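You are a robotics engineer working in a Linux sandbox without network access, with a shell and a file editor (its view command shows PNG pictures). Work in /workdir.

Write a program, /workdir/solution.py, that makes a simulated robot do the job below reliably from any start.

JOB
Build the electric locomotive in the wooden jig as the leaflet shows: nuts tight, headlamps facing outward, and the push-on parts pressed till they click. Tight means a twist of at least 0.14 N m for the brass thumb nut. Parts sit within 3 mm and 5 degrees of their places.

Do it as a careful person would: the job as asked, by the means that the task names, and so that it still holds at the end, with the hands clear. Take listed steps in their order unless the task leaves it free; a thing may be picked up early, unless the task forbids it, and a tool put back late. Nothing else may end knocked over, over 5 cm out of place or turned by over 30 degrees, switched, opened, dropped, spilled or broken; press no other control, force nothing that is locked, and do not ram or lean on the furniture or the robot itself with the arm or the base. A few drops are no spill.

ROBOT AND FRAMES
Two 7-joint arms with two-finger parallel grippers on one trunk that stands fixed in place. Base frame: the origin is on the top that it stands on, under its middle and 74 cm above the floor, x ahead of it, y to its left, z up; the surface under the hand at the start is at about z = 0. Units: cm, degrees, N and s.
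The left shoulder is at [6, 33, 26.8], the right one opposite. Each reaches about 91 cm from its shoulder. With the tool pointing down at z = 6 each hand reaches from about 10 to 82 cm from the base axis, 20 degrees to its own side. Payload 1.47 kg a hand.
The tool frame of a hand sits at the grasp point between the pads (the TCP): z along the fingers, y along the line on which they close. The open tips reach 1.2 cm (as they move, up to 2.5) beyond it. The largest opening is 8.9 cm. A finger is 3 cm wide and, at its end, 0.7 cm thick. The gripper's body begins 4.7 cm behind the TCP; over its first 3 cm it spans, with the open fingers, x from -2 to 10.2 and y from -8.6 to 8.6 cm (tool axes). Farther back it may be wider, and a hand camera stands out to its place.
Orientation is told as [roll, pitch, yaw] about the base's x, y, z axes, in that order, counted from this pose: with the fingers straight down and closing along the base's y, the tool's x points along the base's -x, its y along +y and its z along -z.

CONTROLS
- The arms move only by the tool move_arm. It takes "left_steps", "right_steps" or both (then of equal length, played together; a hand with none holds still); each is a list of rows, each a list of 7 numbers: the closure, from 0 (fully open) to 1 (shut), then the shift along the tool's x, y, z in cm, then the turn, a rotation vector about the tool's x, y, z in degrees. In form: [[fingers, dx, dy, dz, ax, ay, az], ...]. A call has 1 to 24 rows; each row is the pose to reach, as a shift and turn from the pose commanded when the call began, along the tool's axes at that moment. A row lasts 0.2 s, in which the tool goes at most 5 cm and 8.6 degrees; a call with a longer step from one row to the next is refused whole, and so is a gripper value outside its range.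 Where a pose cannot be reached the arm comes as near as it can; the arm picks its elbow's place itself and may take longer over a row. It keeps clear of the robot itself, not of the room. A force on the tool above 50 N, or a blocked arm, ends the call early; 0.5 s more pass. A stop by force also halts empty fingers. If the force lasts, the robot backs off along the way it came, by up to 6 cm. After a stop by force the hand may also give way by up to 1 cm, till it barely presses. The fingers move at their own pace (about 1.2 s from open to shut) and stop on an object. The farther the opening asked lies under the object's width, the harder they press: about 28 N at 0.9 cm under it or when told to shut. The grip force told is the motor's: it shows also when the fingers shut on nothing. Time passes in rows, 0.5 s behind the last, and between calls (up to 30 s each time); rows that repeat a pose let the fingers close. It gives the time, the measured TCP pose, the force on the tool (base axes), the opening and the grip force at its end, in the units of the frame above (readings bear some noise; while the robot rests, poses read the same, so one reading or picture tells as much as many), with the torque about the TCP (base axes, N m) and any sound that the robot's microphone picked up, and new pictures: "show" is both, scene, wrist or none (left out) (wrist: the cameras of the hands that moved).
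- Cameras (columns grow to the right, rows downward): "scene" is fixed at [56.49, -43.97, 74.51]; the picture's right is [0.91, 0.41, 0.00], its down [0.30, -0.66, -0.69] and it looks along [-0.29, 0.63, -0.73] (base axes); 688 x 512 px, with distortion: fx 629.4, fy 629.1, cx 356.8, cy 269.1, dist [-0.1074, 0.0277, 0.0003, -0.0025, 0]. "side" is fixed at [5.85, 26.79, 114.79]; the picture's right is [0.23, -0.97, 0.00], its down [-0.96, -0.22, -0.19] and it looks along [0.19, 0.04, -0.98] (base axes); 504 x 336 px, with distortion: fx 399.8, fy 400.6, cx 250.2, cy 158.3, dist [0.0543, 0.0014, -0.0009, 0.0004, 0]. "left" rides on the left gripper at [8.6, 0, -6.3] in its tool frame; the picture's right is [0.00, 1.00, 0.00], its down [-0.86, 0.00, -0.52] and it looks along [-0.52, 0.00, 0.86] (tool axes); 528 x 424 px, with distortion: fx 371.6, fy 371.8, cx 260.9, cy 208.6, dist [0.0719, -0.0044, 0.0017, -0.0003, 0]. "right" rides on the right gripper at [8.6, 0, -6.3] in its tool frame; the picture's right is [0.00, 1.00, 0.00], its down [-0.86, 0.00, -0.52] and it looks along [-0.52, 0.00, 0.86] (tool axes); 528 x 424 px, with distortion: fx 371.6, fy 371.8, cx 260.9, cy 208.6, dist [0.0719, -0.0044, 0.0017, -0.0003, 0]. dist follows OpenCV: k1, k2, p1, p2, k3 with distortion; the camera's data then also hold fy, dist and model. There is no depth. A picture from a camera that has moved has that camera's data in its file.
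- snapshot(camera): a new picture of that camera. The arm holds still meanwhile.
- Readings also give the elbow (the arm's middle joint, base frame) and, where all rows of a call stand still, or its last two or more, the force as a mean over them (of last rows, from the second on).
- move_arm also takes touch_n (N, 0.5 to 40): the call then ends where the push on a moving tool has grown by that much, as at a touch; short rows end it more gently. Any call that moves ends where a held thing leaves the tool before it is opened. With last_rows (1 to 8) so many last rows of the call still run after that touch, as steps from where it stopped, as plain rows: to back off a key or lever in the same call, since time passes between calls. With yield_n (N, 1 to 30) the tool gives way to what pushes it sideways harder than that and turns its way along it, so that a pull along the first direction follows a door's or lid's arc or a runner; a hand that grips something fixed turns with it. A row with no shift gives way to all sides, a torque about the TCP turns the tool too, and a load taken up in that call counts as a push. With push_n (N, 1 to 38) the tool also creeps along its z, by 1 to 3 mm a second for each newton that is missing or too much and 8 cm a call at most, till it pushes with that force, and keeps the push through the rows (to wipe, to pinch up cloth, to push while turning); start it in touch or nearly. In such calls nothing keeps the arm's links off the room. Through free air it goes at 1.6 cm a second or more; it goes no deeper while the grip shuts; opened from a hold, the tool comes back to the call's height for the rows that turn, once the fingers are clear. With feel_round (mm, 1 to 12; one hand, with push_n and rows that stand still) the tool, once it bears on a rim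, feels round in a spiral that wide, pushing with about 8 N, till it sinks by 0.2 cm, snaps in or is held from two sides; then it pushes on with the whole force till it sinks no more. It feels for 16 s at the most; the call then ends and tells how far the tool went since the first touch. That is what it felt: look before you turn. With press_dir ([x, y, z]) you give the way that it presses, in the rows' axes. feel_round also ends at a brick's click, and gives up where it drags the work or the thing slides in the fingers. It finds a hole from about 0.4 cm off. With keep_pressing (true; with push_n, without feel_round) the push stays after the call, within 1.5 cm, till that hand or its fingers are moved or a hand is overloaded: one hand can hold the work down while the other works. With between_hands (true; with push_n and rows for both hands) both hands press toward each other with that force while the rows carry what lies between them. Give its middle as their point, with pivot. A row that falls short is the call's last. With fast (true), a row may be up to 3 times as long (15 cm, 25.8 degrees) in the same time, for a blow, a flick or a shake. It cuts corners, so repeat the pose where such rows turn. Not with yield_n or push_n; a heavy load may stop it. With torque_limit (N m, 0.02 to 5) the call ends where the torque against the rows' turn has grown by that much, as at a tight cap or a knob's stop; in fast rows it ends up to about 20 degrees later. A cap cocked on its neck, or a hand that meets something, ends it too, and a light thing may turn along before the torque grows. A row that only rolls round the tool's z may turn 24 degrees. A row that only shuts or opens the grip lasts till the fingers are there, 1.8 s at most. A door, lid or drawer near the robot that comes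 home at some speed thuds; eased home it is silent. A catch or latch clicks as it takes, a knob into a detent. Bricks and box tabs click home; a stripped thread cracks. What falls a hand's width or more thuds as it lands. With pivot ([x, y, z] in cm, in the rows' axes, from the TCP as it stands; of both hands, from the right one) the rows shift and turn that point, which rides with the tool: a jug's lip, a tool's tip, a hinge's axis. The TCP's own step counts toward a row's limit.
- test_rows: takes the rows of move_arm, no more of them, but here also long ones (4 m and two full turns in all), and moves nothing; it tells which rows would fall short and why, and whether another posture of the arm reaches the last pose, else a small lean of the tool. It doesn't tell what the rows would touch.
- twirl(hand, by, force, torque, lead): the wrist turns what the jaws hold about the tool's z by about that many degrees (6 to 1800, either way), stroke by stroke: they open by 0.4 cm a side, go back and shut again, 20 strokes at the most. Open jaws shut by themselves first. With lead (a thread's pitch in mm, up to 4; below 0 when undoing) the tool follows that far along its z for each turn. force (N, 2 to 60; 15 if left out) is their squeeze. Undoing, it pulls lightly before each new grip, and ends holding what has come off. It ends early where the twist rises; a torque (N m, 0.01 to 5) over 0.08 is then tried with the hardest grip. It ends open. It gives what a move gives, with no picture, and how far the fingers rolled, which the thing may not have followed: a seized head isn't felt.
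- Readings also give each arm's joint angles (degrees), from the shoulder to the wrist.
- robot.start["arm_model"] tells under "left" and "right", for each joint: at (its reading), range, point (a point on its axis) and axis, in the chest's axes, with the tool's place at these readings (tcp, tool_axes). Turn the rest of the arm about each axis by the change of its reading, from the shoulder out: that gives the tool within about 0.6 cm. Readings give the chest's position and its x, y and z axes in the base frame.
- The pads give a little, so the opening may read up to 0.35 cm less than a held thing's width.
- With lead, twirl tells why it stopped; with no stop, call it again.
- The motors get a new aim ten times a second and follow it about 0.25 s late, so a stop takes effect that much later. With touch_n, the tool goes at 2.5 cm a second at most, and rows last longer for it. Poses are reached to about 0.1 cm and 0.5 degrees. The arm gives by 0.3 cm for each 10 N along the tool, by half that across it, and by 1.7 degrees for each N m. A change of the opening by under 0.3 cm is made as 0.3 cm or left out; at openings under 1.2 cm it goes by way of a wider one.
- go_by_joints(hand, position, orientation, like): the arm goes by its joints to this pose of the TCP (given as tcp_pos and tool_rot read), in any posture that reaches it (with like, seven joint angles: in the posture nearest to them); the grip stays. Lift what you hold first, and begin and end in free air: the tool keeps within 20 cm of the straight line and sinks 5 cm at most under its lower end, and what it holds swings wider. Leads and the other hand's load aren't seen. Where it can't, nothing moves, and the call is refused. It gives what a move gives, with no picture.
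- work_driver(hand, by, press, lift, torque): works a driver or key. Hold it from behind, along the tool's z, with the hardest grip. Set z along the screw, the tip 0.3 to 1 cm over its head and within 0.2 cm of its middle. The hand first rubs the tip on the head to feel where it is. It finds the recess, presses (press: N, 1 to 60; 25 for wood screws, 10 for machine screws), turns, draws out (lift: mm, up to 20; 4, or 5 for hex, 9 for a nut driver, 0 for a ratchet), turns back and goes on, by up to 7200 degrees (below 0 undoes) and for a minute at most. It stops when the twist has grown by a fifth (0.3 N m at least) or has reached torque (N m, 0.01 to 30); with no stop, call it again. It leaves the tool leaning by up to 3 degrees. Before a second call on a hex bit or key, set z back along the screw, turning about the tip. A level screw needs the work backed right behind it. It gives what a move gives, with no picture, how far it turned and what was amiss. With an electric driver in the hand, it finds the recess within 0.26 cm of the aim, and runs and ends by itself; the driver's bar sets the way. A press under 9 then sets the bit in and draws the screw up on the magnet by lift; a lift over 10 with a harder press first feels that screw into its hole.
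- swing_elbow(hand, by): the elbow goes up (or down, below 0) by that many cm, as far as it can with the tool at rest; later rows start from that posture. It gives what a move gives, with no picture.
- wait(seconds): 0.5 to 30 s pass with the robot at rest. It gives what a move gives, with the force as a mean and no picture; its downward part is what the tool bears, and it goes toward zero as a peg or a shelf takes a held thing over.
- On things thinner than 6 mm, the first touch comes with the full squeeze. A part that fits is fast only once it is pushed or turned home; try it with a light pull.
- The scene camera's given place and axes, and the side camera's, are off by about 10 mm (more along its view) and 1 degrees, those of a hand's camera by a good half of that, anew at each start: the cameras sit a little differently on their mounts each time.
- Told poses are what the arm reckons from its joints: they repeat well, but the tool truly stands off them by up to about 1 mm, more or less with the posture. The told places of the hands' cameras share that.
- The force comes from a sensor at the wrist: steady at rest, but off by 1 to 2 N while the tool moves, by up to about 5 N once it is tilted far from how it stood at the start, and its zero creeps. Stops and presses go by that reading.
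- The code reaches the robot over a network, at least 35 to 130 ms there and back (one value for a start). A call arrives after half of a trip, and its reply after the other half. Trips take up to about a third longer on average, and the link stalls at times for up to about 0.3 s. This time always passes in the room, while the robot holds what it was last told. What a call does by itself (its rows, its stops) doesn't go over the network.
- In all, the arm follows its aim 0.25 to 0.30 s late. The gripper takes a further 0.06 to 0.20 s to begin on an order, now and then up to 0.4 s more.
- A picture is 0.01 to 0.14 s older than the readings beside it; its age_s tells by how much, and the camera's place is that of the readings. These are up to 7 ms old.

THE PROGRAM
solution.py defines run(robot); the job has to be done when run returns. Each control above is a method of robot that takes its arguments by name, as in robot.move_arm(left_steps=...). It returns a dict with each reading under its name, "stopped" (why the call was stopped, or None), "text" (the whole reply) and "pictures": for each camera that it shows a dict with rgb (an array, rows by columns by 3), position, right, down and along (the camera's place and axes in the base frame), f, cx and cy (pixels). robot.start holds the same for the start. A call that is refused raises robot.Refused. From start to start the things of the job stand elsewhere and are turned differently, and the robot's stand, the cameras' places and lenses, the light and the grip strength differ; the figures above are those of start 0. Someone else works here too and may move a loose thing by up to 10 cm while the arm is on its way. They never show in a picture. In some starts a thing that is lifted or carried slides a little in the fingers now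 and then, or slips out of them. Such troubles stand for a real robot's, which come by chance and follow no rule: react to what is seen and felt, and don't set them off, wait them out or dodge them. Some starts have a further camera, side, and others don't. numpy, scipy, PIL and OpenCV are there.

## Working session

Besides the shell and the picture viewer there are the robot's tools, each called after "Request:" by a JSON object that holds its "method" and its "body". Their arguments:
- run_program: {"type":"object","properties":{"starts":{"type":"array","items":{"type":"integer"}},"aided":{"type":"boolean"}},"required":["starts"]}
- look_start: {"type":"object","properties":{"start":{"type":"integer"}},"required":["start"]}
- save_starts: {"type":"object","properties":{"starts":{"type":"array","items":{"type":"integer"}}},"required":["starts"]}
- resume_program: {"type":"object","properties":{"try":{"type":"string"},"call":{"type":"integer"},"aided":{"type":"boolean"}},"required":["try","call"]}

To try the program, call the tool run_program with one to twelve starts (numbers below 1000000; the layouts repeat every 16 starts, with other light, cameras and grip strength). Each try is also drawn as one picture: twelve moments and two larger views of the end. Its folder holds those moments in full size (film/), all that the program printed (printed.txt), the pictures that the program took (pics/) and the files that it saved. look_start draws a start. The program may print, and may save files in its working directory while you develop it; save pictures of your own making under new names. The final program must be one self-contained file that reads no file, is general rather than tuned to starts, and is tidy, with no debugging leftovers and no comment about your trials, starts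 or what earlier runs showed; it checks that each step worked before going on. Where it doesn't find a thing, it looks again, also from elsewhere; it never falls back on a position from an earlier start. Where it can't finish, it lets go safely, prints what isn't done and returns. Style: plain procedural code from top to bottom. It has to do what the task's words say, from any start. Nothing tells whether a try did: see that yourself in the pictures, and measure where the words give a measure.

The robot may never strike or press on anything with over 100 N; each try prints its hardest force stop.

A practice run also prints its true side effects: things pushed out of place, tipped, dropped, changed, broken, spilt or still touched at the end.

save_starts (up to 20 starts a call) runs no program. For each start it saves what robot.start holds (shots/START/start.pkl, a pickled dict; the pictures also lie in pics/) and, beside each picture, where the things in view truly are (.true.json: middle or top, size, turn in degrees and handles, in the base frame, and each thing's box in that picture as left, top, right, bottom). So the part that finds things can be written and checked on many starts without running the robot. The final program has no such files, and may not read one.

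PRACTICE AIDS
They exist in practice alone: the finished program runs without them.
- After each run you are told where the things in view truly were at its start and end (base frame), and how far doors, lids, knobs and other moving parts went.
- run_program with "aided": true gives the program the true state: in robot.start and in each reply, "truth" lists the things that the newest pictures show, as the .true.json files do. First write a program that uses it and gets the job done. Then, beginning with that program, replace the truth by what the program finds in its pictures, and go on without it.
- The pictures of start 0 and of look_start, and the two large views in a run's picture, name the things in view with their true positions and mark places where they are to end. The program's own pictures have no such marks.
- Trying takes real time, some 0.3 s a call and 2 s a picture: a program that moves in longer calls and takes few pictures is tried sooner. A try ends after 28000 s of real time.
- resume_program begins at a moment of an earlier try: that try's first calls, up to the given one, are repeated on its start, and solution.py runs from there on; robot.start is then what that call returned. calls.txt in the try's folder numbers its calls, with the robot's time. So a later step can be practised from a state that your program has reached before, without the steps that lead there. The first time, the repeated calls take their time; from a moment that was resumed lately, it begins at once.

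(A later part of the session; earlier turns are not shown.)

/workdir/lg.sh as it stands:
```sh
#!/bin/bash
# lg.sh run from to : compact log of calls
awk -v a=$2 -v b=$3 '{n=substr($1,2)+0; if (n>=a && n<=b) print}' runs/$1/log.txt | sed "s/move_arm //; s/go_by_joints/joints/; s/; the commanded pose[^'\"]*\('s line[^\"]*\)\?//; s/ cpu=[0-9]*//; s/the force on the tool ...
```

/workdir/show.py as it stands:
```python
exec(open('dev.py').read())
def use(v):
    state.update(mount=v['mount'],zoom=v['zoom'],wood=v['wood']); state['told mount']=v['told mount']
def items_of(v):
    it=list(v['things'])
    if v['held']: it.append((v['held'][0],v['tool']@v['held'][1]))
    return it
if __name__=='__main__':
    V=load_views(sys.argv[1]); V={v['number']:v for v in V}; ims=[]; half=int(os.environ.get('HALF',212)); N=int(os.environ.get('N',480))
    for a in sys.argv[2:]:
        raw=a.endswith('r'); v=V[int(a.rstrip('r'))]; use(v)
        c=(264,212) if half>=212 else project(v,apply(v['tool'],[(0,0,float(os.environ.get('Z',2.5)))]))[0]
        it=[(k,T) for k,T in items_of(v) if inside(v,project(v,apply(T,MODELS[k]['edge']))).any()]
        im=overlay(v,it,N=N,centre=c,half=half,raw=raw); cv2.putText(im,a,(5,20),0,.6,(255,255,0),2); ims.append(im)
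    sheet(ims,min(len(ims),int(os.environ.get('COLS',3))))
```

Request:
{"method": "run_program", "body": {"starts": [8,9,10,11,12,13,14,15], "aided": true}}

```text
start 8: the program ran to its end; ended at 2028 s after 1101 calls; force stops 0; side effects: none; picture: runs/022_start8/film.png
truly, at the start (base frame, cm): cast chassis block middle [45.1, 15.6, 2.8], turned 88.0 degrees; red driving wheelset middle [20.1, 14.9, 1.4], turned -91.0 degrees; red driving wheelset middle [18.3, 26.7, 1.4], turned -86.0 degrees; twin-worm motor middle [38.0, 20.8, 1.0], turned 71.0 degrees; black footplate middle [45.1, -9.7, 1.1], turned -105.0 degrees; round ballast disc middle [57.0, 42.4, 0.7], turned -177.0 degrees; round ballast disc middle [63.8, 27.6, 0.7], turned -38.0 degrees; locomotive cab middle [24.3, 0.0, 2.6], turned -14.0 degrees; red bonnet middle [33.0, -30.6, 2.0], turned -61.0 degrees; red bonnet middle [45.9, -34.0, 2.0], turned -67.0 degrees; hook coupling middle [32.1, 27.2, 0.8], turned -165.0 degrees; hook coupling middle [52.0, 32.9, 0.8], turned 126.0 degrees; brass thumb nut middle [30.3, 44.8, 0.6], turned -112.0 degrees; brass thumb nut middle [20.6, 36.9, 0.6], turned 27.0 degrees; green decoder board middle [27.1, 18.8, 0.9], turned 73.0 degrees; small loudspeaker middle [34.8, 35.7, 0.7], turned -65.0 degrees
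truly, at the end (base frame, cm): cast chassis block middle [38.2, 0.4, 2.7], turned -80.0 degrees; red driving wheelset middle [37.3, 3.9, 2.6], turned 112.0 degrees; red driving wheelset middle [37.2, -3.4, 2.5], turned -96.0 degrees; twin-worm motor middle [38.3, 0.4, 2.6], turned 89.0 degrees; black footplate middle [39.7, 0.7, 2.9], turned -85.0 degrees; round ballast disc middle [45.1, -4.9, 1.6], turned 42.0 degrees; round ballast disc middle [42.3, 9.3, 0.7], turned 79.0 degrees; locomotive cab middle [24.3, 0.0, 2.6], turned -14.0 degrees; red bonnet middle [33.0, -30.6, 2.0], turned -61.0 degrees; red bonnet middle [45.9, -34.0, 2.0], turned -67.0 degrees; hook coupling middle [32.1, 27.2, 0.8], turned -165.0 degrees; hook coupling middle [57.0, 38.3, 0.8], turned 150.0 degrees; brass thumb nut middle [46.8, 2.3, 0.6], turned -118.0 degrees; brass thumb nut middle [46.6, -4.2, 0.6], turned 71.0 degrees; green decoder board middle [27.1, 18.8, 0.9], turned 73.0 degrees; small loudspeaker middle [34.8, 35.7, 0.7], turned -65.0 degrees
Trying again, as the part was dropped for practice.
Trying again, as the chassis has slid in the fingers.
Trying again, as the wheelset has slid in the fingers.
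Trying again, as the part was dropped for practice.
Trying again, as the nut does not go into its seat.
Trying again, as the nut slipped out of the fingers.
Trying again, as the locomotive does not look as it should.
Trying again, as the nut is not where it was.
Trying again, as the nut is not where it was.
Trying again, as the locomotive does not look as it should.
Trying again, as the locomotive does not look as it should.
Trying again, as the locomotive does not look as it should.
Trying again, as the locomotive does not look as it should.
Trying again, as the locomotive does not look as it should.
Trying again, as the locomotive does not look as it should.
Giving up, as the locomotive does not look as it should.
Not done: a nut is not fitted; a board is not fitted; a speaker is not fitted; a cab is not fitted; a bonnet is not fitted; a coupling is not fitted; a roof is not fitted; a pantograph is not fitted; a lamp is not fitted.

start 9: the program ran to its end; ended at 2537 s after 1323 calls; force stops 0; side effects: none; picture: runs/022_start9/film.png
truly, at the start (base frame, cm): cast chassis block middle [10.3, 57.4, 2.8], turned -39.0 degrees; red driving wheelset middle [25.2, 64.0, 1.4], turned -87.0 degrees; red driving wheelset middle [17.2, 70.7, 1.4], turned -77.0 degrees; twin-worm motor middle [64.5, 83.4, 1.0], turned -85.0 degrees; black footplate middle [39.5, 38.8, 1.1], turned -110.0 degrees; round ballast disc middle [40.1, 89.0, 0.7], turned 44.0 degrees; round ballast disc middle [61.8, 71.8, 0.7], turned -37.0 degrees; locomotive cab middle [41.0, 58.3, 2.6], turned -73.0 degrees; red bonnet middle [22.2, 6.7, 2.0], turned 178.0 degrees; red bonnet middle [33.4, 13.3, 2.0], turned -38.0 degrees; hook coupling middle [23.9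, 46.6, 0.8], turned 57.0 degrees; hook coupling middle [40.0, 75.6, 0.8], turned 130.0 degrees; brass thumb nut middle [53.5, 80.4, 0.6], turned -67.0 degrees; brass thumb nut middle [46.2, 67.8, 0.6], turned -162.0 degrees; green decoder board middle [40.3, 68.8, 0.9], turned 162.0 degrees; small loudspeaker middle [27.1, 58.5, 0.7], turned -113.0 degrees
truly, at the end (base frame, cm): cast chassis block middle [31.9, 52.0, 5.4], turned -90.0 degrees; red driving wheelset middle [31.9, 48.4, 3.7], turned -90.0 degrees; red driving wheelset middle [32.0, 55.6, 3.7], turned 90.0 degrees; twin-worm motor middle [32.0, 52.0, 4.8], turned -91.0 degrees; black footplate middle [32.0, 51.9, 5.2], turned -90.0 degrees; round ballast disc middle [31.9, 58.3, 6.4], turned 2.0 degrees; round ballast disc middle [32.0, 45.5, 6.4], turned -50.0 degrees; locomotive cab middle [31.9, 51.9, 8.3], turned -90.0 degrees; red bonnet middle [32.0, 45.8, 7.6], turned -90.0 degrees; red bonnet middle [31.9, 58.0, 7.6], turned 90.0 degrees; hook coupling middle [32.0, 40.6, 5.3], turned -90.0 degrees; hook coupling middle [32.0, 63.2, 5.3], turned 90.0 degrees; brass thumb nut middle [32.0, 45.6, 7.6], turned 99.0 degrees; brass thumb nut middle [31.9, 58.4, 7.6], turned 180.0 degrees; green decoder board middle [32.0, 51.9, 6.6], turned 90.0 degrees; small loudspeaker middle [32.0, 51.9, 7.4], turned 144.0 degrees
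Trying again, as the part was dropped for practice.
Trying again, as the wheelset cannot be reached.
Trying again, as the wheelset cannot be reached.
Trying again, as the wheelset cannot be reached.
Trying again, as something is in the way of the wheelset on the table.
Trying again, as something is in the way of the wheelset on the table.
Trying again, as the part was dropped for practice.
Trying again, as the speaker has slid in the fingers.
Trying again, as the part was dropped for practice.
Trying again, as the lamp cannot be reached.
Trying again, as the lamp cannot be reached.
Trying again, as the lamp cannot be reached.
Trying again, as the lamp cannot be reached.
Trying again, as the lamp cannot be reached.
Trying again, as the lamp cannot be reached.
Trying again, as the lamp cannot be reached.
Trying again, as the lamp cannot be reached.
Trying again, as the lamp cannot be reached.
Trying again, as the lamp cannot be reached.
Trying again, as the lamp cannot be reached.
Giving up, as the lamp cannot be reached.
Not done: a lamp is not fitted.

start 10: the program ran to its end; ended at 867 s after 465 calls; force stops 0; side effects: none; picture: runs/022_start10/film.png
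truly, at the start (base frame, cm): cast chassis block middle [38.7, 27.1, 2.8], turned -84.0 degrees; red driving wheelset middle [30.5, 30.1, 1.4], turned -91.0 degrees; red driving wheelset middle [24.5, 40.9, 1.4], turned -131.0 degrees; twin-worm motor middle [17.2, 17.2, 1.0], turned -125.0 degrees; black footplate middle [38.8, 4.9, 1.1], turned -93.0 degrees; round ballast disc middle [41.9, 51.0, 0.7], turned 44.0 degrees; round ballast disc middle [23.6, 58.6, 0.7], turned 118.0 degrees; locomotive cab middle [4.1, 12.8, 2.6], turned 121.0 degrees; red bonnet middle [26.1, -26.3, 2.0], turned -25.0 degrees; red bonnet middle [17.3, -9.1, 2.0], turned -37.0 degrees; hook coupling middle [29.5, -0.1, 0.8], turned 119.0 degrees; hook coupling middle [30.9, 34.5, 0.8], turned 3.0 degrees; brass thumb nut middle [21.6, 30.7, 0.6], turned -158.0 degrees; brass thumb nut middle [18.6, 42.5, 0.6], turned -75.0 degrees; green decoder board middle [27.2, 47.3, 0.9], turned -112.0 degrees; small loudspeaker middle [41.0, 44.2, 0.7], turned 77.0 degrees
truly, at the end (base frame, cm): cast chassis block middle [27.0, 17.0, 5.4], turned -90.0 degrees; red driving wheelset middle [27.0, 20.6, 3.7], turned -90.0 degrees; red driving wheelset middle [27.0, 13.4, 3.7], turned 90.0 degrees; twin-worm motor middle [27.0, 17.1, 4.8], turned 90.0 degrees; black footplate middle [38.8, 4.9, 1.1], turned -93.0 degrees; round ballast disc middle [41.9, 51.0, 0.7], turned 44.0 degrees; round ballast disc middle [23.6, 58.6, 0.7], turned 118.0 degrees; locomotive cab middle [4.1, 12.8, 2.6], turned 121.0 degrees; red bonnet middle [26.1, -26.3, 2.0], turned -25.0 degrees; red bonnet middle [17.3, -9.1, 2.0], turned -37.0 degrees; hook coupling middle [29.5, -0.1, 0.8], turned 119.0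 degrees; hook coupling middle [30.9, 34.5, 0.8], turned 3.0 degrees; brass thumb nut middle [21.6, 30.7, 0.6], turned -158.0 degrees; brass thumb nut middle [18.6, 42.5, 0.6], turned -75.0 degrees; green decoder board middle [27.2, 47.3, 0.9], turned -112.0 degrees; small loudspeaker middle [41.0, 44.2, 0.7], turned 77.0 degrees
Trying again, as the part was dropped for practice.
Trying again, as the motor cannot be reached.
Trying again, as the motor cannot be reached.
Trying again, as the fingers did not get the motor.
Trying again, as the motor cannot be reached.
Trying again, as the motor cannot be reached.
Trying again, as the motor cannot be reached.
Trying again, as the motor cannot be reached.
Trying again, as the motor cannot be reached.
Trying again, as the fingers did not get the motor.
Trying again, as the motor cannot be reached.
Trying again, as the fingers did not get the motor.
Giving up, as the motor cannot be reached.
Not done: a motor is not fitted; a footplate is not fitted; a disc is not fitted; a nut is not fitted; a board is not fitted; a speaker is not fitted; a cab is not fitted; a bonnet is not fitted; a coupling is not fitted; a roof is not fitted; a pantograph is not fitted; a lamp is not fitted.

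start 11: the program ran to its end; ended at 2204 s after 1125 calls; force stops 0; side effects: none; picture: runs/022_start11/film.png
truly, at the start (base frame, cm): cast chassis block middle [20.8, 15.9, 2.8], turned 114.0 degrees; red driving wheelset middle [35.2, 16.0, 1.4], turned -119.0 degrees; red driving wheelset middle [25.8, 28.7, 1.4], turned -96.0 degrees; twin-worm motor middle [15.7, 40.0, 1.0], turned -160.0 degrees; black footplate middle [17.7, -22.4, 1.1], turned 98.0 degrees; round ballast disc middle [31.8, 41.5, 0.7], turned -73.0 degrees; round ballast disc middle [41.7, 41.9, 0.7], turned -166.0 degrees; locomotive cab middle [44.1, -15.7, 2.6], turned 31.0 degrees; red bonnet middle [28.0, -14.9, 2.0], turned 46.0 degrees; red bonnet middle [30.1, -40.5, 2.0], turned 20.0 degrees; hook coupling middle [46.8, 31.1, 0.8], turned 50.0 degrees; hook coupling middle [28.8, 21.4, 0.8], turned 145.0 degrees; brass thumb nut middle [47.3, -2.1, 0.6], turned 22.0 degrees; brass thumb nut middle [47.4, 21.0, 0.6], turned 97.0 degrees; green decoder board middle [40.6, 8.7, 0.9], turned -124.0 degrees; small loudspeaker middle [41.4, 1.9, 0.7], turned -16.0 degrees
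truly, at the end (base frame, cm): cast chassis block middle [32.0, 2.0, 5.4], turned -90.0 degrees; red driving wheelset middle [31.9, 5.6, 3.7], turned -90.0 degrees; red driving wheelset middle [31.9, -1.7, 3.7], turned -90.0 degrees; black footplate middle [32.0, 2.0, 5.2], turned -90.0 degrees; locomotive cab middle [31.9, 2.0, 8.3], turned -91.0 degrees; red bonnet middle [32.0, 8.1, 7.6], turned 90.0 degrees; red bonnet middle [31.9, -4.1, 7.6], turned -90.0 degrees; hook coupling middle [31.8, -9.2, 5.3], turned -90.0 degrees; hook coupling middle [32.0, 13.3, 5.3], turned 90.0 degrees; brass thumb nut middle [32.0, 8.4, 7.6], turned -91.0 degrees; brass thumb nut middle [32.0, -4.4, 7.6], turned 82.0 degrees; green decoder board middle [32.0, 2.0, 6.6], turned -91.0 degrees; small loudspeaker middle [32.0, 2.0, 7.4], turned -153.0 degrees; grey cab roof middle [31.9, 2.0, 11.7], turned -91.0 degrees; roof pantograph middle [32.0, 2.0, 13.9], turned 90.0 degrees; black headlamp middle [52.7, -44.1, 0.6], turned 18.0 degrees
Trying again, as the part was dropped for practice.
Trying again, as the part was dropped for practice.
Trying again, as the disc slipped out of the fingers.
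Trying again, as the board has slid in the fingers.
Trying again, as the cab has slid in the fingers.
Trying again, as the roof has slid in the fingers.
Trying again, as the part was dropped for practice.
Trying again, as the pantograph cannot be reached.
Trying again, as the pantograph cannot be reached.
Trying again, as the pantograph cannot be reached.
Trying again, as the pantograph cannot be reached.
Trying again, as the pantograph cannot be reached.
Trying again, as the pantograph cannot be reached.
Trying again, as the pantograph cannot be reached.
Trying again, as the pantograph cannot be reached.
Trying again, as the pantograph cannot be reached.
Trying again, as the pantograph cannot be reached.
Trying again, as the pantograph cannot be reached.
Giving up, as the pantograph cannot be reached.
Not done: a pantograph is not fitted; a lamp is not fitted.

start 12: the program ran to its end; ended at 3330 s after 1633 calls; force stops 0; side effects: none; picture: runs/022_start12/film.png
truly, at the start (base frame, cm): cast chassis block middle [42.5, 14.0, 2.8], turned 131.0 degrees; red driving wheelset middle [17.7, 29.0, 1.4], turned -80.0 degrees; red driving wheelset middle [23.8, 25.0, 1.4], turned -80.0 degrees; twin-worm motor middle [42.9, 49.6, 1.0], turned 1.0 degrees; black footplate middle [40.2, -5.3, 1.1], turned -173.0 degrees; round ballast disc middle [59.4, 39.3, 0.7], turned 113.0 degrees; round ballast disc middle [11.6, 46.9, 0.7], turned -123.0 degrees; locomotive cab middle [45.6, -22.4, 2.6], turned -130.0 degrees; red bonnet middle [22.7, -6.7, 2.0], turned -148.0 degrees; red bonnet middle [34.5, -34.2, 2.0], turned 108.0 degrees; hook coupling middle [25.1, 12.4, 0.8], turned -44.0 degrees; hook coupling middle [46.2, 27.6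, 0.8], turned 5.0 degrees; brass thumb nut middle [36.1, 24.8, 0.6], turned -168.0 degrees; brass thumb nut middle [24.2, 36.9, 0.6], turned -37.0 degrees; green decoder board middle [38.5, 32.2, 0.9], turned -110.0 degrees; small loudspeaker middle [21.0, 15.9, 0.7], turned -83.0 degrees
truly, at the end (base frame, cm): cast chassis block middle [32.0, 12.0, 5.4], turned -90.0 degrees; red driving wheelset middle [31.9, 8.4, 3.7], turned -90.0 degrees; red driving wheelset middle [31.9, 15.6, 3.7], turned 90.0 degrees; twin-worm motor middle [32.0, 12.1, 4.8], turned 90.0 degrees; black footplate middle [31.9, 12.0, 5.2], turned -90.0 degrees; round ballast disc middle [31.9, 5.7, 6.4], turned -98.0 degrees; locomotive cab middle [31.9, 12.0, 8.3], turned -90.0 degrees; red bonnet middle [31.9, 18.1, 7.6], turned 90.0 degrees; red bonnet middle [31.9, 5.9, 7.7], turned -90.0 degrees; hook coupling middle [31.9, 23.2, 5.3], turned 90.0 degrees; hook coupling middle [31.9, 0.7, 5.4], turned -89.0 degrees; brass thumb nut middle [31.9, 5.6, 7.7], turned -144.0 degrees; brass thumb nut middle [32.0, 18.4, 7.6], turned -46.0 degrees; green decoder board middle [31.9, 12.0, 6.6], turned -90.0 degrees; small loudspeaker middle [31.9, 12.0, 7.4], turned 7.0 degrees; grey cab roof middle [31.9, 12.0, 11.7], turned -90.0 degrees
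Trying again, as the part was dropped for practice.
Trying again, as the fingers did not get the footplate as they should.
Trying again, as the part was dropped for practice.
Trying again, as the part was dropped for practice.
Trying again, as the fingers did not get the lamp as they should.
Trying again, as the part was dropped for practice.
Trying again, as the lamp does not sit as it should.
Trying again, as the fingers did not get the lamp as they should.
Trying again, as the fingers did not get the lamp.
Not done: a nut did not come tight.

start 13: the program ran to its end; ended at 1914 s after 897 calls; force stops 0; side effects: none; picture: runs/022_start13/film.png
truly, at the start (base frame, cm): cast chassis block middle [43.4, 6.4, 2.8], turned 126.0 degrees; red driving wheelset middle [31.4, 16.4, 1.4], turned -52.0 degrees; red driving wheelset middle [21.2, 23.7, 1.4], turned -90.0 degrees; twin-worm motor middle [18.2, -6.1, 1.0], turned 167.0 degrees; black footplate middle [42.6, -21.0, 1.1], turned -86.0 degrees; round ballast disc middle [37.3, 29.4, 0.7], turned -56.0 degrees; round ballast disc middle [45.0, 25.9, 0.7], turned -140.0 degrees; locomotive cab middle [22.2, -40.4, 2.6], turned 141.0 degrees; red bonnet middle [31.2, -29.2, 2.0], turned -118.0 degrees; red bonnet middle [51.9, -37.3, 2.0], turned 63.0 degrees; hook coupling middle [10.5, 3.5, 0.8], turned -30.0 degrees; hook coupling middle [49.5, 17.8, 0.8], turned 123.0 degrees; brass thumb nut middle [39.6, 19.2, 0.6], turned 40.0 degrees; brass thumb nut middle [52.7, 34.9, 0.6], turned 4.0 degrees; green decoder board middle [22.8, -0.1, 0.9], turned -67.0 degrees; small loudspeaker middle [52.3, 23.2, 0.7], turned -139.0 degrees
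truly, at the end (base frame, cm): cast chassis block middle [32.0, -3.0, 5.4], turned 90.0 degrees; twin-worm motor middle [32.1, -3.1, 4.8], turned 90.0 degrees; black footplate middle [32.0, -3.1, 5.2], turned -90.0 degrees; round ballast disc middle [32.0, 3.3, 6.4], turned -113.0 degrees; round ballast disc middle [32.1, -9.4, 6.4], turned -114.0 degrees; locomotive cab middle [22.2, -40.4, 2.6], turned 141.0 degrees; red bonnet middle [31.2, -29.2, 2.0], turned -118.0 degrees; red bonnet middle [51.9, -37.3, 2.0], turned 63.0 degrees; hook coupling middle [10.5, 3.5, 0.8], turned -30.0 degrees; hook coupling middle [49.5, 17.8, 0.8], turned 123.0 degrees; brass thumb nut middle [32.0, 3.4, 7.6], turned -55.0 degrees; brass thumb nut middle [32.0, -9.4, 7.6], turned 64.0 degrees; green decoder board middle [32.0, -3.1, 6.7], turned 90.0 degrees; small loudspeaker middle [55.7, 20.8, 0.7], turned 141.0 degrees; grey cab roof middle [41.4, -47.3, 1.4], turned -146.0 degrees; roof pantograph middle [22.9, -26.8, 1.3], turned -40.0 degrees
Trying again, as the part was dropped for practice.
Trying again, as the nut slipped out of the fingers.
Trying again, as the part was dropped for practice.
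Trying again, as no board is in sight.
Trying again, as no board is in sight.
Trying again, as the board cannot be reached.
Trying again, as the board cannot be reached.
Trying again, as the board cannot be reached.
Trying again, as the board cannot be reached.
Trying again, as the board cannot be reached.
Trying again, as the board is not where it was.
Trying again, as the board cannot be reached.
Trying again, as the board cannot be reached.
Trying again, as the board cannot be reached.
Giving up, as the board cannot be reached.
Not done: a board is not fitted; a speaker is not fitted; a cab is not fitted; a bonnet is not fitted; a coupling is not fitted; a roof is not fitted; a pantograph is not fitted; a lamp is not fitted.

start 14: the program ran to its end; ended at 2076 s after 1075 calls; force stops 0; side effects: none; picture: runs/022_start14/film.png
truly, at the start (base frame, cm): cast chassis block middle [40.3, 23.7, 2.8], turned 70.0 degrees; red driving wheelset middle [31.1, 21.9, 1.4], turned -83.0 degrees; red driving wheelset middle [29.4, 34.9, 1.4], turned -94.0 degrees; twin-worm motor middle [23.6, 32.2, 1.0], turned -82.0 degrees; black footplate middle [44.5, -5.4, 1.1], turned 91.0 degrees; round ballast disc middle [43.0, 37.0, 0.7], turned -146.0 degrees; round ballast disc middle [60.8, 35.6, 0.7], turned 145.0 degrees; locomotive cab middle [16.7, -21.2, 2.6], turned 179.0 degrees; red bonnet middle [36.0, -15.9, 2.0], turned 138.0 degrees; red bonnet middle [13.7, 1.2, 2.0], turned 118.0 degrees; hook coupling middle [51.0, 34.2, 0.8], turned -74.0 degrees; hook coupling middle [21.6, 7.6, 0.8], turned -89.0 degrees; brass thumb nut middle [51.3, 27.4, 0.6], turned 98.0 degrees; brass thumb nut middle [18.3, 18.4, 0.6], turned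 11.0 degrees; green decoder board middle [36.4, 43.7, 0.9], turned -126.0 degrees; small loudspeaker middle [47.3, 17.8, 0.7], turned -20.0 degrees
truly, at the end (base frame, cm): cast chassis block middle [32.0, 7.0, 5.4], turned 90.0 degrees; red driving wheelset middle [32.0, 10.6, 3.7], turned -90.0 degrees; red driving wheelset middle [32.0, 3.4, 3.7], turned -90.0 degrees; twin-worm motor middle [32.0, 7.0, 4.8], turned 91.0 degrees; black footplate middle [32.0, 7.1, 5.2], turned 90.0 degrees; round ballast disc middle [32.0, 0.7, 6.4], turned 162.0 degrees; round ballast disc middle [32.0, 13.5, 6.4], turned 90.0 degrees; locomotive cab middle [32.0, 7.1, 8.3], turned -90.0 degrees; red bonnet middle [31.9, 1.0, 7.6], turned -90.0 degrees; red bonnet middle [32.0, 13.2, 7.6], turned 90.0 degrees; hook coupling middle [31.9, -4.2, 5.3], turned -91.0 degrees; hook coupling middle [31.9, 18.3, 5.3], turned 89.0 degrees; brass thumb nut middle [32.0, 0.6, 7.6], turned -34.0 degrees; brass thumb nut middle [32.0, 13.4, 7.6], turned -155.0 degrees; green decoder board middle [32.0, 7.1, 6.6], turned 90.0 degrees; small loudspeaker middle [32.0, 7.1, 7.4], turned -144.0 degrees
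Trying again, as the part was dropped for practice.
Trying again, as the part was dropped for practice.
Trying again, as the part was dropped for practice.
The locomotive is built.

start 15: the program ran to its end; ended at 2632 s after 1343 calls; force stops 0; side effects: sc coupler1 on the floor; picture: runs/022_start15/film.png
truly, at the start (base frame, cm): cast chassis block middle [24.0, 33.1, 2.8], turned -135.0 degrees; red driving wheelset middle [22.9, 8.1, 1.4], turned -104.0 degrees; red driving wheelset middle [17.8, 21.5, 1.4], turned -108.0 degrees; twin-worm motor middle [35.6, 32.4, 1.0], turned -84.0 degrees; black footplate middle [47.5, -9.2, 1.1], turned -75.0 degrees; round ballast disc middle [59.5, 24.6, 0.7], turned 173.0 degrees; round ballast disc middle [35.5, 17.1, 0.7], turned 105.0 degrees; locomotive cab middle [17.1, 0.2, 2.6], turned -26.0 degrees; red bonnet middle [23.2, -11.8, 2.0], turned 108.0 degrees; red bonnet middle [26.4, -42.3, 2.0], turned -100.0 degrees; hook coupling middle [24.8, 1.6, 0.8], turned -151.0 degrees; hook coupling middle [47.7, 7.5, 0.8], turned 173.0 degrees; brass thumb nut middle [43.1, 11.8, 0.6], turned 72.0 degrees; brass thumb nut middle [44.6, 23.0, 0.6], turned -44.0 degrees; green decoder board middle [11.2, 16.1, 0.9], turned 176.0 degrees; small loudspeaker middle [32.3, 10.0, 0.7], turned 150.0 degrees
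truly, at the end (base frame, cm): cast chassis block middle [32.0, -3.0, 5.4], turned 90.0 degrees; red driving wheelset middle [32.0, 0.6, 3.7], turned -91.0 degrees; red driving wheelset middle [32.0, -6.7, 3.7], turned 90.0 degrees; twin-worm motor middle [32.0, -3.0, 4.8], turned -90.0 degrees; black footplate middle [32.0, -3.0, 5.2], turned -90.0 degrees; round ballast disc middle [32.0, -9.5, 6.4], turned 14.0 degrees; round ballast disc middle [32.0, 3.4, 6.4], turned -25.0 degrees; locomotive cab middle [32.0, -3.0, 8.3], turned -90.0 degrees; red bonnet middle [32.0, -9.1, 7.6], turned -90.0 degrees; red bonnet middle [31.9, 3.0, 7.6], turned 91.0 degrees; hook coupling middle [31.9, 8.2, 5.3], turned 90.0 degrees; hook coupling middle [-15.7, -39.6, -73.4], turned -53.0 degrees; brass thumb nut middle [32.0, -9.4, 7.6], turned -149.0 degrees; brass thumb nut middle [32.0, 3.4, 7.6], turned 73.0 degrees; green decoder board middle [32.0, -3.0, 6.6], turned -90.0 degrees; small loudspeaker middle [32.0, -3.0, 7.4], turned 12.0 degrees
Trying again, as the part was dropped for practice.
Trying again, as the part was dropped for practice.
Trying again, as the part was dropped for practice.
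Trying again, as the fingers did not get the coupling.
Trying again, as no coupling is in sight.
Trying again, as the coupling cannot be reached.
Trying again, as the coupling cannot be reached.
Trying again, as the coupling cannot be reached.
Trying again, as the coupling cannot be reached.
Trying again, as the coupling cannot be reached.
Trying again, as the fingers met something on their way to the coupling.
Trying again, as the coupling is not where it was.
Trying again, as the fingers met something on their way to the coupling.
Trying again, as the fingers met something on their way to the coupling.
Giving up, as the fingers did not get the coupling.
Not done: a coupling is not fitted; a roof is not fitted; a pantograph is not fitted; a lamp is not fitted.
```

```bash
cd /workdir; grep -n "DROP\|TROUBLE\|CLOSE\|SEARCH\|PLAN\|MAP\|LOWERED" runs/022_start8/log.txt | sed 's/ cpu=[0-9]*//; s/np.float64//g' | cut -d: -f2- | cut -c1-200 | head -52
```

```text
[40 t=52] PLAN chassis right 0.0 True [45.13 15.53 -0.01] [31.98  1.9   2.57] w 2.4 tilt 0 up 1.0
[54 t=104] DROP chassis:t [45.22 15.7   7.14]
[57 t=109] TROUBLE the part was dropped for practice
[60 t=113] SEARCH [47.4 20.4 13.9] ['chassis']
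[83 t=148] CLOSE chassis True 0.59 perched False [47.3  22.84  1.2 ] up [-0.  1.  0.] truth [('cast chassis b', [50.0, 22.5, 1.2], 90)]
[83 t=148] MAP gone [] new [('chassis', (0.59), array([47.3, 22.8,  1.2]), array([-0.,  1.,  0.]))] missing [] clutter 178
[83 t=148] SEARCHED missing []
[83 t=148] PLAN chassis left 22.0 False [47.3  22.84  1.2 ] [44.79 45.84  1.2 ] w 7.0 tilt 0 up 0.0
[113 t=199] CLOSE chassis True 0.62 perched False [44.83 45.81  1.22] up [ 0.  1. -0.] truth [('cast chassis b', [44.4, 43.2, 1.2], 90)]
[113 t=199] PLAN chassis left 10.1 False [44.83 45.81  1.22] [44.38 43.12  0.  ] w 7.0 tilt 50 up -0.0
[142 t=250] CLOSE chassis True 0.47 perched False [44.3  43.01  0.02] up [-0.  0.  1.] truth [('cast chassis b', [44.3, 43.1, 2.8], 0)]
[142 t=250] PLAN chassis left 0.1 True [44.3  43.01  0.02] [31.98  1.9   2.57] w 2.4 tilt 0 up 1.0
[158 t=279] TROUBLE the chassis has slid in the fingers
[180 t=319] CLOSE chassis True 0.42 perched False [16.65 -8.47  0.05] up [-0.  0.  1.] truth [('cast chassis b', [16.6, -8.4, 2.8], 0)]
[180 t=319] PLAN chassis left 0.1 True [16.65 -8.47  0.05] [31.98  1.9   2.57] w 2.4 tilt 0 up 1.0
[206 t=367] LOWERED chassis left [ 0.   -0.03  0.05 -0.17  0.25  0.07]
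[212 t=374] PLAN wheelset right 7.7 False [20.06 14.78 -0.02] [16.38  8.12  0.  ] w 3.8 tilt 10 up 1.0
[233 t=421] PLAN wheelset right 0.1 True [16.38  8.12  0.  ] [31.97  5.56  2.22] w 3.8 tilt 0 up 1.0
[248 t=449] TROUBLE the wheelset has slid in the fingers
[268 t=487] CLOSE wheelset True 0.48 perched False [45.74  9.56  0.01] up [ 0. -0.  1.] truth [('red driving wh', [45.8, 9.6, 1.4], 11), ('red driving wh', [18.3, 26.7, 1.4], 11)]
[268 t=487] PLAN wheelset right 0.0 True [45.74  9.56  0.01] [31.97  5.56  2.22] w 3.8 tilt 0 up 1.0
[295 t=540] LOWERED wheelset right [ 0.08 -0.08  0.05  0.14  0.1  -0.01]
[301 t=547] PLAN wheelset right 9.9 False [18.29 26.68 -0.02] [16.38  8.12  0.  ] w 2.9 tilt -30 up 1.0
[320 t=583] PLAN wheelset right 0.1 True [16.38  8.12  0.  ] [32.23 -1.69  2.22] w 3.8 tilt 0 up 1.0
[349 t=625] LOWERED wheelset right [ 0.05 -0.07  0.03 -0.    0.12 -0.14]
[355 t=632] PLAN motor right 0.0 True [37.98 20.76 -0.02] [32.27  1.93  3.77] w 1.7 tilt 0 up 1.0
[379 t=670] LOWERED motor right [-0.05 -0.26  0.57  0.19 -0.   -0.27]
[385 t=678] PLAN footplate left 0.0 True [45.13 -9.83  0.  ] [32.17  1.93  4.07] w 5.8 tilt 0 up 1.0
[410 t=722] LOWERED footplate left [ 0.04 -0.    0.07 -0.51 -0.22  0.09]
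[416 t=729] PLAN disc left 0.0 True [56.99 42.36 -0.01] [31.93 -4.42  5.67] w 3.4 tilt 0 up 1.0
[440 t=772] LOWERED disc left [-0.02  0.06 -0.03 -0.36  0.03  0.  ]
[446 t=779] PLAN disc left 9.1 False [63.79 27.57 -0.01] [63.88 32.38  0.  ] w 3.4 tilt -20 up 1.0
[466 t=811] PLAN disc left 0.5 True [63.88 32.38  0.  ] [31.83  8.27  5.67] w 3.4 tilt 0 up 1.0
[491 t=853] LOWERED disc left [-0.04 -0.01  0.01  0.09 -0.02 -0.1 ]
[497 t=860] PLAN nut left 1.4 True [30.31 44.75 -0.02] [31.95 -4.48  7.07] w 2.2 tilt 0 up 1.0
[516 t=894] DROP nut:o [31.87 -4.51  8.69]
[518 t=898] TROUBLE the part was dropped for practice
[521 t=902] SEARCH [33.  -3.8  8.6] ['nut']
[534 t=922] MAP gone [] new [] missing ['nut'] clutter 0
[544 t=947] CLOSE nut False 0 perched True [0. 0. 0.] up [0. 0. 1.] truth [('brass thumb nu', [32.0, -4.4, 8.1], 0), ('brass thumb nu', [20.6, 36.9, 0.6], 0)]
[544 t=947] SEARCHED missing ['nut']
[544 t=947] SEARCH [31.8  1.9 -0. ] ['nut']
[557 t=971] MAP gone [] new [] missing ['nut'] clutter 0
[557 t=971] SEARCHED missing ['nut']
[595 t=1030] MAP gone [] new [] missing ['nut'] clutter 29986
[595 t=1030] PLAN nut left 9.5 False [20.55 36.87 -0.01] [40.12 29.88  0.  ] w 2.2 tilt -40 up 1.0
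[614 t=1076] PLAN nut left 0.3 True [40.12 29.88  0.  ] [31.85 -4.54  7.07] w 2.2 tilt 0 up 1.0
[648 t=1156] TROUBLE the nut does not go into its seat
[648 t=1156] LOWERED nut left [ 0.02  0.05  1.98  0.02 -0.09  0.1 ]
[668 t=1191] CLOSE nut True 0.6 perched False [45.52 -4.76 -0.01] up [-0. -0.  1.] truth [('brass thumb nu', [32.0, -4.4, 8.1], 0), ('brass thumb nu', [45.4, -4.6, 0.6], 0)]
[668 t=1191] SEARCH [45.5 -4.8 -0. ] ['nut']
[678 t=1209] MAP gone [] new [] missing ['nut'] clutter 69
```

```bash
cd /workdir && cat > ev.sh <<'EOF'
#!/bin/bash
# ev.sh run [from to] : main events
awk -v a=${2:-0} -v b=${3:-9999} '{n=substr($1,2)+0; if (n>=a && n<=b) print}' runs/$1/log.txt | grep "${P:-DROP\|TROUBLE\|CLOSE\|SEARCH \|PLAN\|LOWERED\|SITS\|CRASH}" | sed 's/ cpu=[0-9]*//; s/ t=[0-9]*//; s/np.float64//g; s/   */ /g; s/\[ /[/g; s/ \]/]/g; s/, /,/g; s/0\. /0 /g; s/0\.\]/0]/g' | cut -c1-${W:-170}
EOF
chmod +x ev.sh; grep "twirl" runs/022_start12/log.txt | sed 's/ cpu=[0-9]*//; s/q \[[^]]*\]//; s/{[^}]*}//' | cut -c1-330; P="LOWERED nut\|PLAN nut\|TROUBLE\|SITS_WELL nut\|grip nut\|took nut" ./ev.sh 022_start12 400 900
```

```text
[533 t=985]   > twirl l   tcp [32.19, 5.59, 9.86] [0.2, -0.4, -20.1] F [-0.7, -0.3, -0.4] M [0.03, -0.11, 0.0] w 3.28 0.0  [950.0, 6]
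[534 t=1045]   > twirl l   tcp [32.08, 5.54, 9.89] [0.2, -0.8, -20.1] F [-0.9, -0.2, 0.0] M [0.01, -0.16, 0.01] w 3.28 0.0  [900.0, 6]
[535 t=1106]   > twirl l   tcp [31.97, 5.59, 10.05] [-0.1, -0.1, -20.5] F [-0.8, -0.4, -0.1] M [0.04, -0.13, 0.01] w 3.28 0.0  [900.0, 6]
[536 t=1166]   > twirl l   tcp [32.09, 5.48, 9.92] [-0.3, -0.4, -20.9] F [-0.8, 0.1, -0.1] M [-0.03, -0.12, 0.0] w 3.28 0.0  [900.0, 6]
[537 t=1227]   > twirl l   tcp [32.05, 5.51, 10.06] [-0.2, -0.5, -21.3] F [-0.9, -0.3, 0.2] M [0.03, -0.14, 0.0] w 3.28 0.1  [900.0, 6]
[538 t=1287]   > twirl l   tcp [32.1, 5.5, 10.08] [-0.2, -0.1, -21.8] F [-0.8, -0.3, 0.1] M [0.02, -0.12, 0.0] w 3.28 0.1  [900.0, 6]
[586 t=1422]   > twirl l   tcp [32.13, 18.39, 9.88] [0.4, 0.3, -56.2] F [-0.7, 0.0, 0.2] M [-0.02, -0.11, -0.01] w 3.28 0.1  [1180.0, 7]
[587 t=1482]   > twirl l   tcp [32.1, 18.36, 9.7] [0.5, -0.3, -46.8] F [-0.7, -0.2, 0.2] M [0.0, -0.09, 0.0] w 3.28 0.1  [890.0, 6]
[588 t=1506]   > twirl l   tcp [32.03, 18.36, 9.71] [-0.3, -0.6, 71.4] F [-0.9, -0.1, 0.1] M [-0.01, -0.13, 0.01] w 3.28 0.1  ['the twist at the wrist rose to the torque asked for', 108.0, 3]
[440] PLAN nut right 0.7 True [36.13 24.93 -0.01] [32.09 18.21 7.07] w 2.2 tilt 0 up 1.0
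[454] took nut 0.82 [0.04 -0.09 0] [0 -0 -0] w 2.21
[459] TROUBLE the part was dropped for practice
[485] PLAN nut left 1.6 PINCH [38.76 31.17 0.93] w 2.25 tilt 0 up 1.0
[506] PLAN nut left 0.2 True [41.58 39.59 -0.06] [32.15 5.41 7.06] w 2.2 tilt 0 up 1.0
[516] took nut 0.6 [0.03 0.05 0] [0 -0 -0] w 2.16
[522] grip nut 0.54 [0 0.03 0] [-0 -0.45 0] w 2.16
[526] grip nut 0.53 [-0 0.04 0] [0 -0.94 -0] w 2.16
[531] LOWERED nut left [0.1 0.04 0 -0.06 0.35 0.1]
[543] SITS_WELL nut 0.68 [0.06 -0.05 -0.03 0.13 -0.12 0.07]
[543] PLAN nut left 9.6 False [24.29 37.03 0.01] [46.12 36.88 0] w 2.2 tilt -30 up 1.0
[553] took nut 0.56 [-0.01 0.1 -0] [-0 -0.01 0] w 2.21
[559] grip nut 0.71 [0 0.01 -0] [0.07 -0.15 -0.04] w 2.21
[562] PLAN nut left 0.4 True [46.12 36.88 0] [32.3 18.36 7.07] w 2.2 tilt 0 up 1.0
[572] took nut 0.66 [-0 0.01 -0] [0 0 0] w 2.21
[577] grip nut 0.63 [0.01 0 -0] [0 0.36 0] w 2.21
[581] grip nut 0.7 [-0 0 0] [0.01 0.49 0] w 2.21
[584] LOWERED nut left [0.02 -0.07 0.49 -0.05 -0.11 0]
[593] SITS_WELL nut 0.73 [-0.02 0.01 0.06 -0.03 -0.4 -0.02]
[711] TROUBLE the part was dropped for practice
[784] TROUBLE go_by_joints was refused: it found no way there; nothing moved
```

```bash
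cd /workdir && P="CLOSE\|MAP\|view" W=230 ./ev.sh 022_start12 459 516; cat sh2.py
```

```text
[469] view 77 left views_round F [-0.8,0.1,-0.3]
[472] view 78 left views_round F [-0.8,-0.4,-0.3]
[475] view 79 left views_round F [-0.9,0.1,-0.1]
[475] MAP gone [] new [] missing ['nut'] clutter 206
[479] view 80 left views_round F [-0.8,-0.3,-0.4]
[482] view 81 left views_round F [-0.7,-0.2,-0.2]
[485] view 82 left views_round F [-1.0,-0.2,-0.2]
[485] CLOSE nut True 0.49 perched True [38.76 31.17 0.93] up [0.01 -0.01 1.] truth [('brass thumb nu',[38.6,31.2,1.6],180),('brass thumb nu',[24.2,36.9,0.6],0)]
[500] view 83 left views_round F [-0.8,-0.1,-0.5]
[503] view 84 left views_round F [-0.6,-0.2,-0.3]
[506] view 85 left views_round F [-0.5,-0.1,-0.3]
[506] CLOSE nut True 0.59 perched False [41.58 39.59 -0.06] up [-0 0 1.] truth [('brass thumb nu',[41.4,39.6,0.6],180),('brass thumb nu',[24.2,36.9,0.6],0)]
[510] view 86 left pick_up F [-0.7,0.0,-0.2]
[516] view 87 left take F [-0.6,-0.1,-0.1]
exec(open('show.py').read().split("if __name__")[0])
# sh2.py run x y z halfcm view...   zoom on a point
def zoomed(run,pt,halfcm,names,N=360):
    V={v['number']:v for v in load_views(run)}; ims=[]
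    for a in names:
        raw=a.endswith('r'); v=V[int(a.rstrip('r'))]; use(v); pt=np.array(pt,float)
        it=[(k,T) for k,T in items_of(v) if inside(v,project(v,apply(T,MODELS[k]['edge']))).any()]
        im=overlay(v,it,N=N,centre=project(v,pt[None])[0],half=halfcm*pixels_per_cm(v,pt),raw=raw); cv2.putText(im,a,(5,20),0,.6,(255,255,0),2); ims.append(im)
    return ims
if __name__=='__main__':
    ims=[]
    for spec in ' '.join(sys.argv[1:]).split('/'):
        a=spec.split(); ims+=zoomed(a[0],[float(x) for x in a[1:4]],float(a[4]),a[5:],int(os.environ.get('N',360)))
    sheet(ims,min(len(ims),int(os.environ.get('COLS',4))))
```

```bash
cd /workdir && N=300 COLS=4 python sh2.py 022_start12 41.5 39.6 0.6 1.7 83r 84r 85r 86r / 022_start12 41.5 39.6 0.6 1.7 87r / 022_start12 38.6 31.2 1.6 2.5 80r / 022_start8 45.45 -4.7 0.6 1.7 $(grep "view" runs/022_start8/log.txt | awk '{n=substr($1,2)+0; if (n>=660 && n<=668) printf "%sr ", $5}' | cut -d' ' -f1,2)
```

```text
(no output)
```

View /workdir/v/a.png

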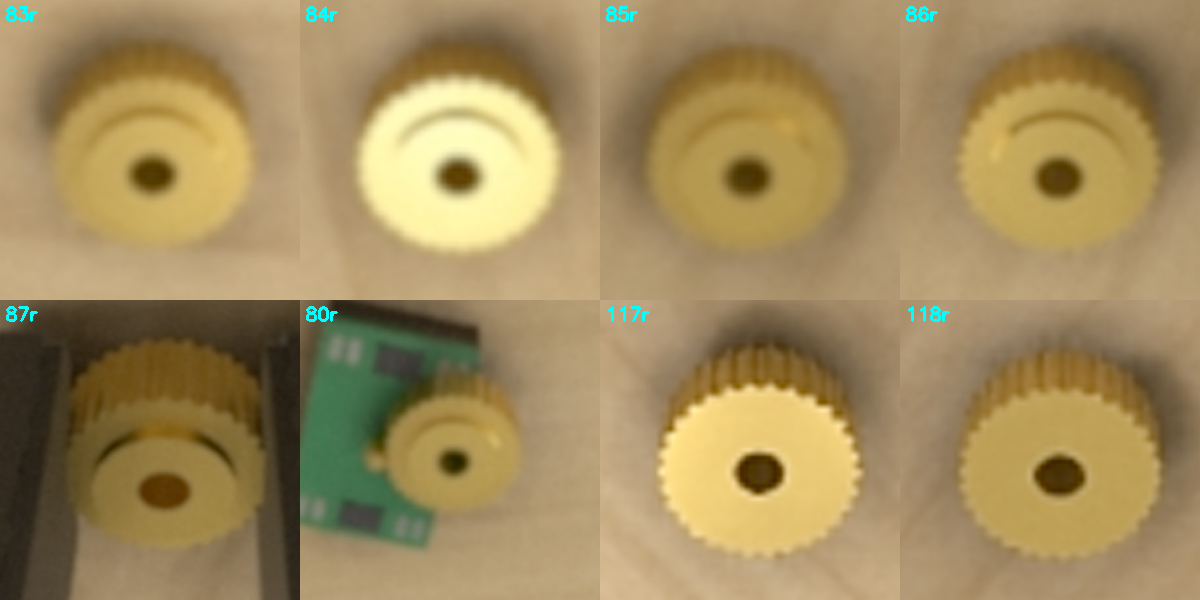

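```bash
cd /workdir && ./ev.sh 022_start8 668 790 | grep -v SEARCH; echo; W=210 ./lg.sh 022_start8 $(grep -m1 "slipped out" runs/022_start8/log.txt | awk '{print substr($1,2)-7, substr($1,2)+1}')
```

```text
[668] CLOSE nut True 0.6 perched False [45.52 -4.76 -0.01] up [-0 -0 1.] truth [('brass thumb nu',[32.0,-4.4,8.1],0),('brass thumb nu',[45.4,-4.6,0.6],0)]
[688] CLOSE nut True 0.2 perched True [31.96 -3.9 8.38] up [-0.8 0.57 0.17] truth [('brass thumb nu',[32.0,-4.4,8.1],0),('brass thumb nu',[45.4,-4.6,0.6],0)]
[688] PLAN nut left 1.2 PINCH [31.96 -3.9 8.38] w 2.25 tilt -20 up 0.17
[700] TROUBLE the nut slipped out of the fingers
[726] CLOSE nut True 0.16 perched True [35.18 -5.36 9.25] up [-0.25 0.85 0.46] truth [('brass thumb nu',[34.4,-5.4,9.4],5),('brass thumb nu',[45.4,-4.6,0.6],0)]
[726] PLAN nut left 0.5 PINCH [35.18 -5.36 9.25] w 2.25 tilt 0 up 0.46
[737] TROUBLE go_by_joints was refused: it found no way there; nothing moved
[763] CLOSE nut True 0.58 perched False [46.13 -11.82 0] up [-0 -0 1.] truth [('brass thumb nu',[46.0,-11.7,0.6],0),('brass thumb nu',[46.6,-4.2,0.6],0)]
[763] PLAN nut left 0.0 True [46.13 -11.82 0] [31.86 -4.52 7.08] w 2.2 tilt 0 up 1.0
[782] TROUBLE the locomotive does not look as it should

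[693 t=1248] > l (2,[0.44,0,0,0,0,0,0]) tcp [32.36,-5.24,16.36] [-0.1,-5.2,111.3] F [-0.7,-0.1,0.1]  w 4.97 0  
[694 t=1250] > l (2,[0.59,0,0,0,0,0,0]) tcp [32.37,-5.24,16.36] [-0.1,-5.2,111.3] F [-0.6,-0.2,-0.1]  w 3.69 0  
[695 t=1251] > joints l tcp [32.94,-6.3,14.03] [0,-19.9,111.4] F [-0.7,0.6,0.2]  w 3.69 0.1  
[696 t=1256] > l (14,[0.59,1.29,0.04,3.72,0,-0,0]) {'touch_n': 3} tcp [32.85,-6.21,10.11] [0,-19.8,111.4] F [-0.6,0.4,0.2]  w 3.69 0  
[697 t=1257] > l (2,[1,0,0,0,0,0,0]) tcp [32.79,-6.29,10.26] [0.1,-19.9,111.4] F [-2.7,-0.3,0.9]  w 2.21 27.9  
[698 t=1259] > l (3,[1,-0.68,0,-1.88,0,-0,0]) tcp [32.88,-6.26,12.16] [0,-19.8,111.5] F [-0.7,1.3,-3.7]  w 2.21 28  
[699 t=1262] > l (1,[1,-0.62,0,-1.73,0,-0,0]) tcp [32.84,-6.22,14] [0.1,-19.9,111.5] F [-0.5,0.9,-4.9]  w 2.21 28  
[700 t=1264] TROUBLE the nut slipped out of the fingers
[700 t=1264] > joints l tcp [36.28,-4.61,13.64] [0,-2.6,148.7] F [-0.3,0.4,-0.5]  w 0 22.7  ['stopped: the held thing left the tool','the held thing left the tool; the commanded pose is now the measured one']
[701 t=1265] > l (3,[1,0,0,0,0,0,0]) tcp [36.25,-4.78,13.66] [0,-2.7,148.5] F [-0.6,-0.2,-0.1]  w 0 22.9  
```

```bash
cd /workdir && W=200 ./ev.sh 022_start10 230 330 | head -14; echo; W=200 ./ev.sh 022_start13 560 800 | head -16; echo;  W=200 ./ev.sh 022_start11 960 1060 | tail -n 12
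```

```text
[249] CLOSE motor False 0.09 perched True [41.26 10.04 -2.45] up [0.75 0.6 0.27] truth [('twin-worm moto',[27.0,17.1,4.8],0)]
[259] CLOSE motor False 0.09 perched True [37.85 6.67 0.72] up [-0.24 -0.41 -0.88] truth [('twin-worm moto',[27.0,17.1,4.8],0)]
[269] CLOSE motor True 0.13 perched True [42.1 9.47 -0.42] up [-0 0.98 0.22] truth [('twin-worm moto',[27.0,17.1,4.8],0)]
[269] TROUBLE the motor cannot be reached
[279] CLOSE motor False 0.1 perched True [41.99 8.07 -0.45] up [0.03 0.8 0.6] truth [('twin-worm moto',[27.0,17.1,4.8],0)]
[279] SEARCH [42. 8.1 -0.5] ['motor']
[299] CLOSE motor False 0.09 perched True [41.49 10.58 -0.08] up [0.19 0.36 -0.91] truth [('twin-worm moto',[27.0,17.1,4.8],0)]
[311] CLOSE motor True 0.13 perched True [50.8 12.68 2.38] up [-0.61 0.26 -0.75] truth [('twin-worm moto',[27.0,17.1,4.8],0)]
[311] TROUBLE the motor cannot be reached
[322] CLOSE motor True 0.18 perched True [56.2 15.22 12.02] up [-0.89 -0.11 -0.45] truth [('twin-worm moto',[27.0,17.1,4.8],0)]
[322] PLAN motor left 23.8 PINCH [56.2 15.22 12.02] w 0.75 tilt -40 up -0.45
[328] TROUBLE the fingers did not get the motor

[560] CLOSE board False 0.07 perched False [37.82 -63.22 2.05] up [-0 1. 0] truth [('green decoder ',[32.0,-3.1,6.7],0)]
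[560] TROUBLE no board is in sight
[562] SEARCH [32. -3. -0] ['board']
[620] CLOSE board False 0.08 perched False [31.03 -62.69 1.32] up [-1. 0 -0] truth [('green decoder ',[32.0,-3.1,6.7],0)]
[620] TROUBLE no board is in sight
[622] SEARCH [32. -3. -0] ['board']
[678] CLOSE board True 0.14 perched True [37.34 -63.25 -0.5] up [0.88 0.26 0.4] truth [('green decoder ',[32.0,-3.1,6.7],0)]
[678] TROUBLE the board cannot be reached
[690] CLOSE board True 0.14 perched True [37.22 -69.27 -0.36] up [-0.91 -0.31 0.29] truth [('green decoder ',[32.0,-3.1,6.7],0)]
[690] TROUBLE the board cannot be reached
[702] CLOSE board True 0.18 perched True [37.24 -69.22 -0.46] up [0.91 0.06 0.42] truth [('green decoder ',[32.0,-3.1,6.7],0)]
[702] TROUBLE the board cannot be reached
[714] CLOSE board True 0.17 perched True [37.37 -69.17 -0.52] up [0.95 0.05 0.32] truth [('green decoder ',[32.0,-3.1,6.7],0)]
[714] TROUBLE the board cannot be reached
[726] CLOSE board True 0.15 perched True [37.31 -69.26 -0.38] up [0.95 0.02 0.32] truth [('green decoder ',[32.0,-3.1,6.7],0)]
[726] TROUBLE the board cannot be reached

[975] CLOSE pantograph True 0.28 perched True [54.36 0.96 4.35] up [0.32 0.92 -0.21] truth []
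[975] TROUBLE the pantograph cannot be reached
[993] CLOSE pantograph True 0.28 perched True [54.36 0.97 4.65] up [0.37 0.88 -0.29] truth []
[993] TROUBLE the pantograph cannot be reached
[1006] CLOSE pantograph True 0.23 perched True [54.33 1.05 4.8] up [0.36 0.88 -0.3] truth []
[1006] TROUBLE the pantograph cannot be reached
[1022] CLOSE pantograph True 0.29 perched True [53.78 -1.16 3.9] up [-0.48 0.83 -0.3] truth []
[1022] TROUBLE the pantograph cannot be reached
[1039] CLOSE pantograph True 0.24 perched True [53.75 -1.31 3.74] up [-0.5 0.81 -0.32] truth []
[1039] TROUBLE the pantograph cannot be reached
[1053] CLOSE pantograph True 0.25 perched True [53.82 -1.33 3.36] up [-0.66 0.7 -0.28] truth []
[1053] TROUBLE the pantograph cannot be reached
```

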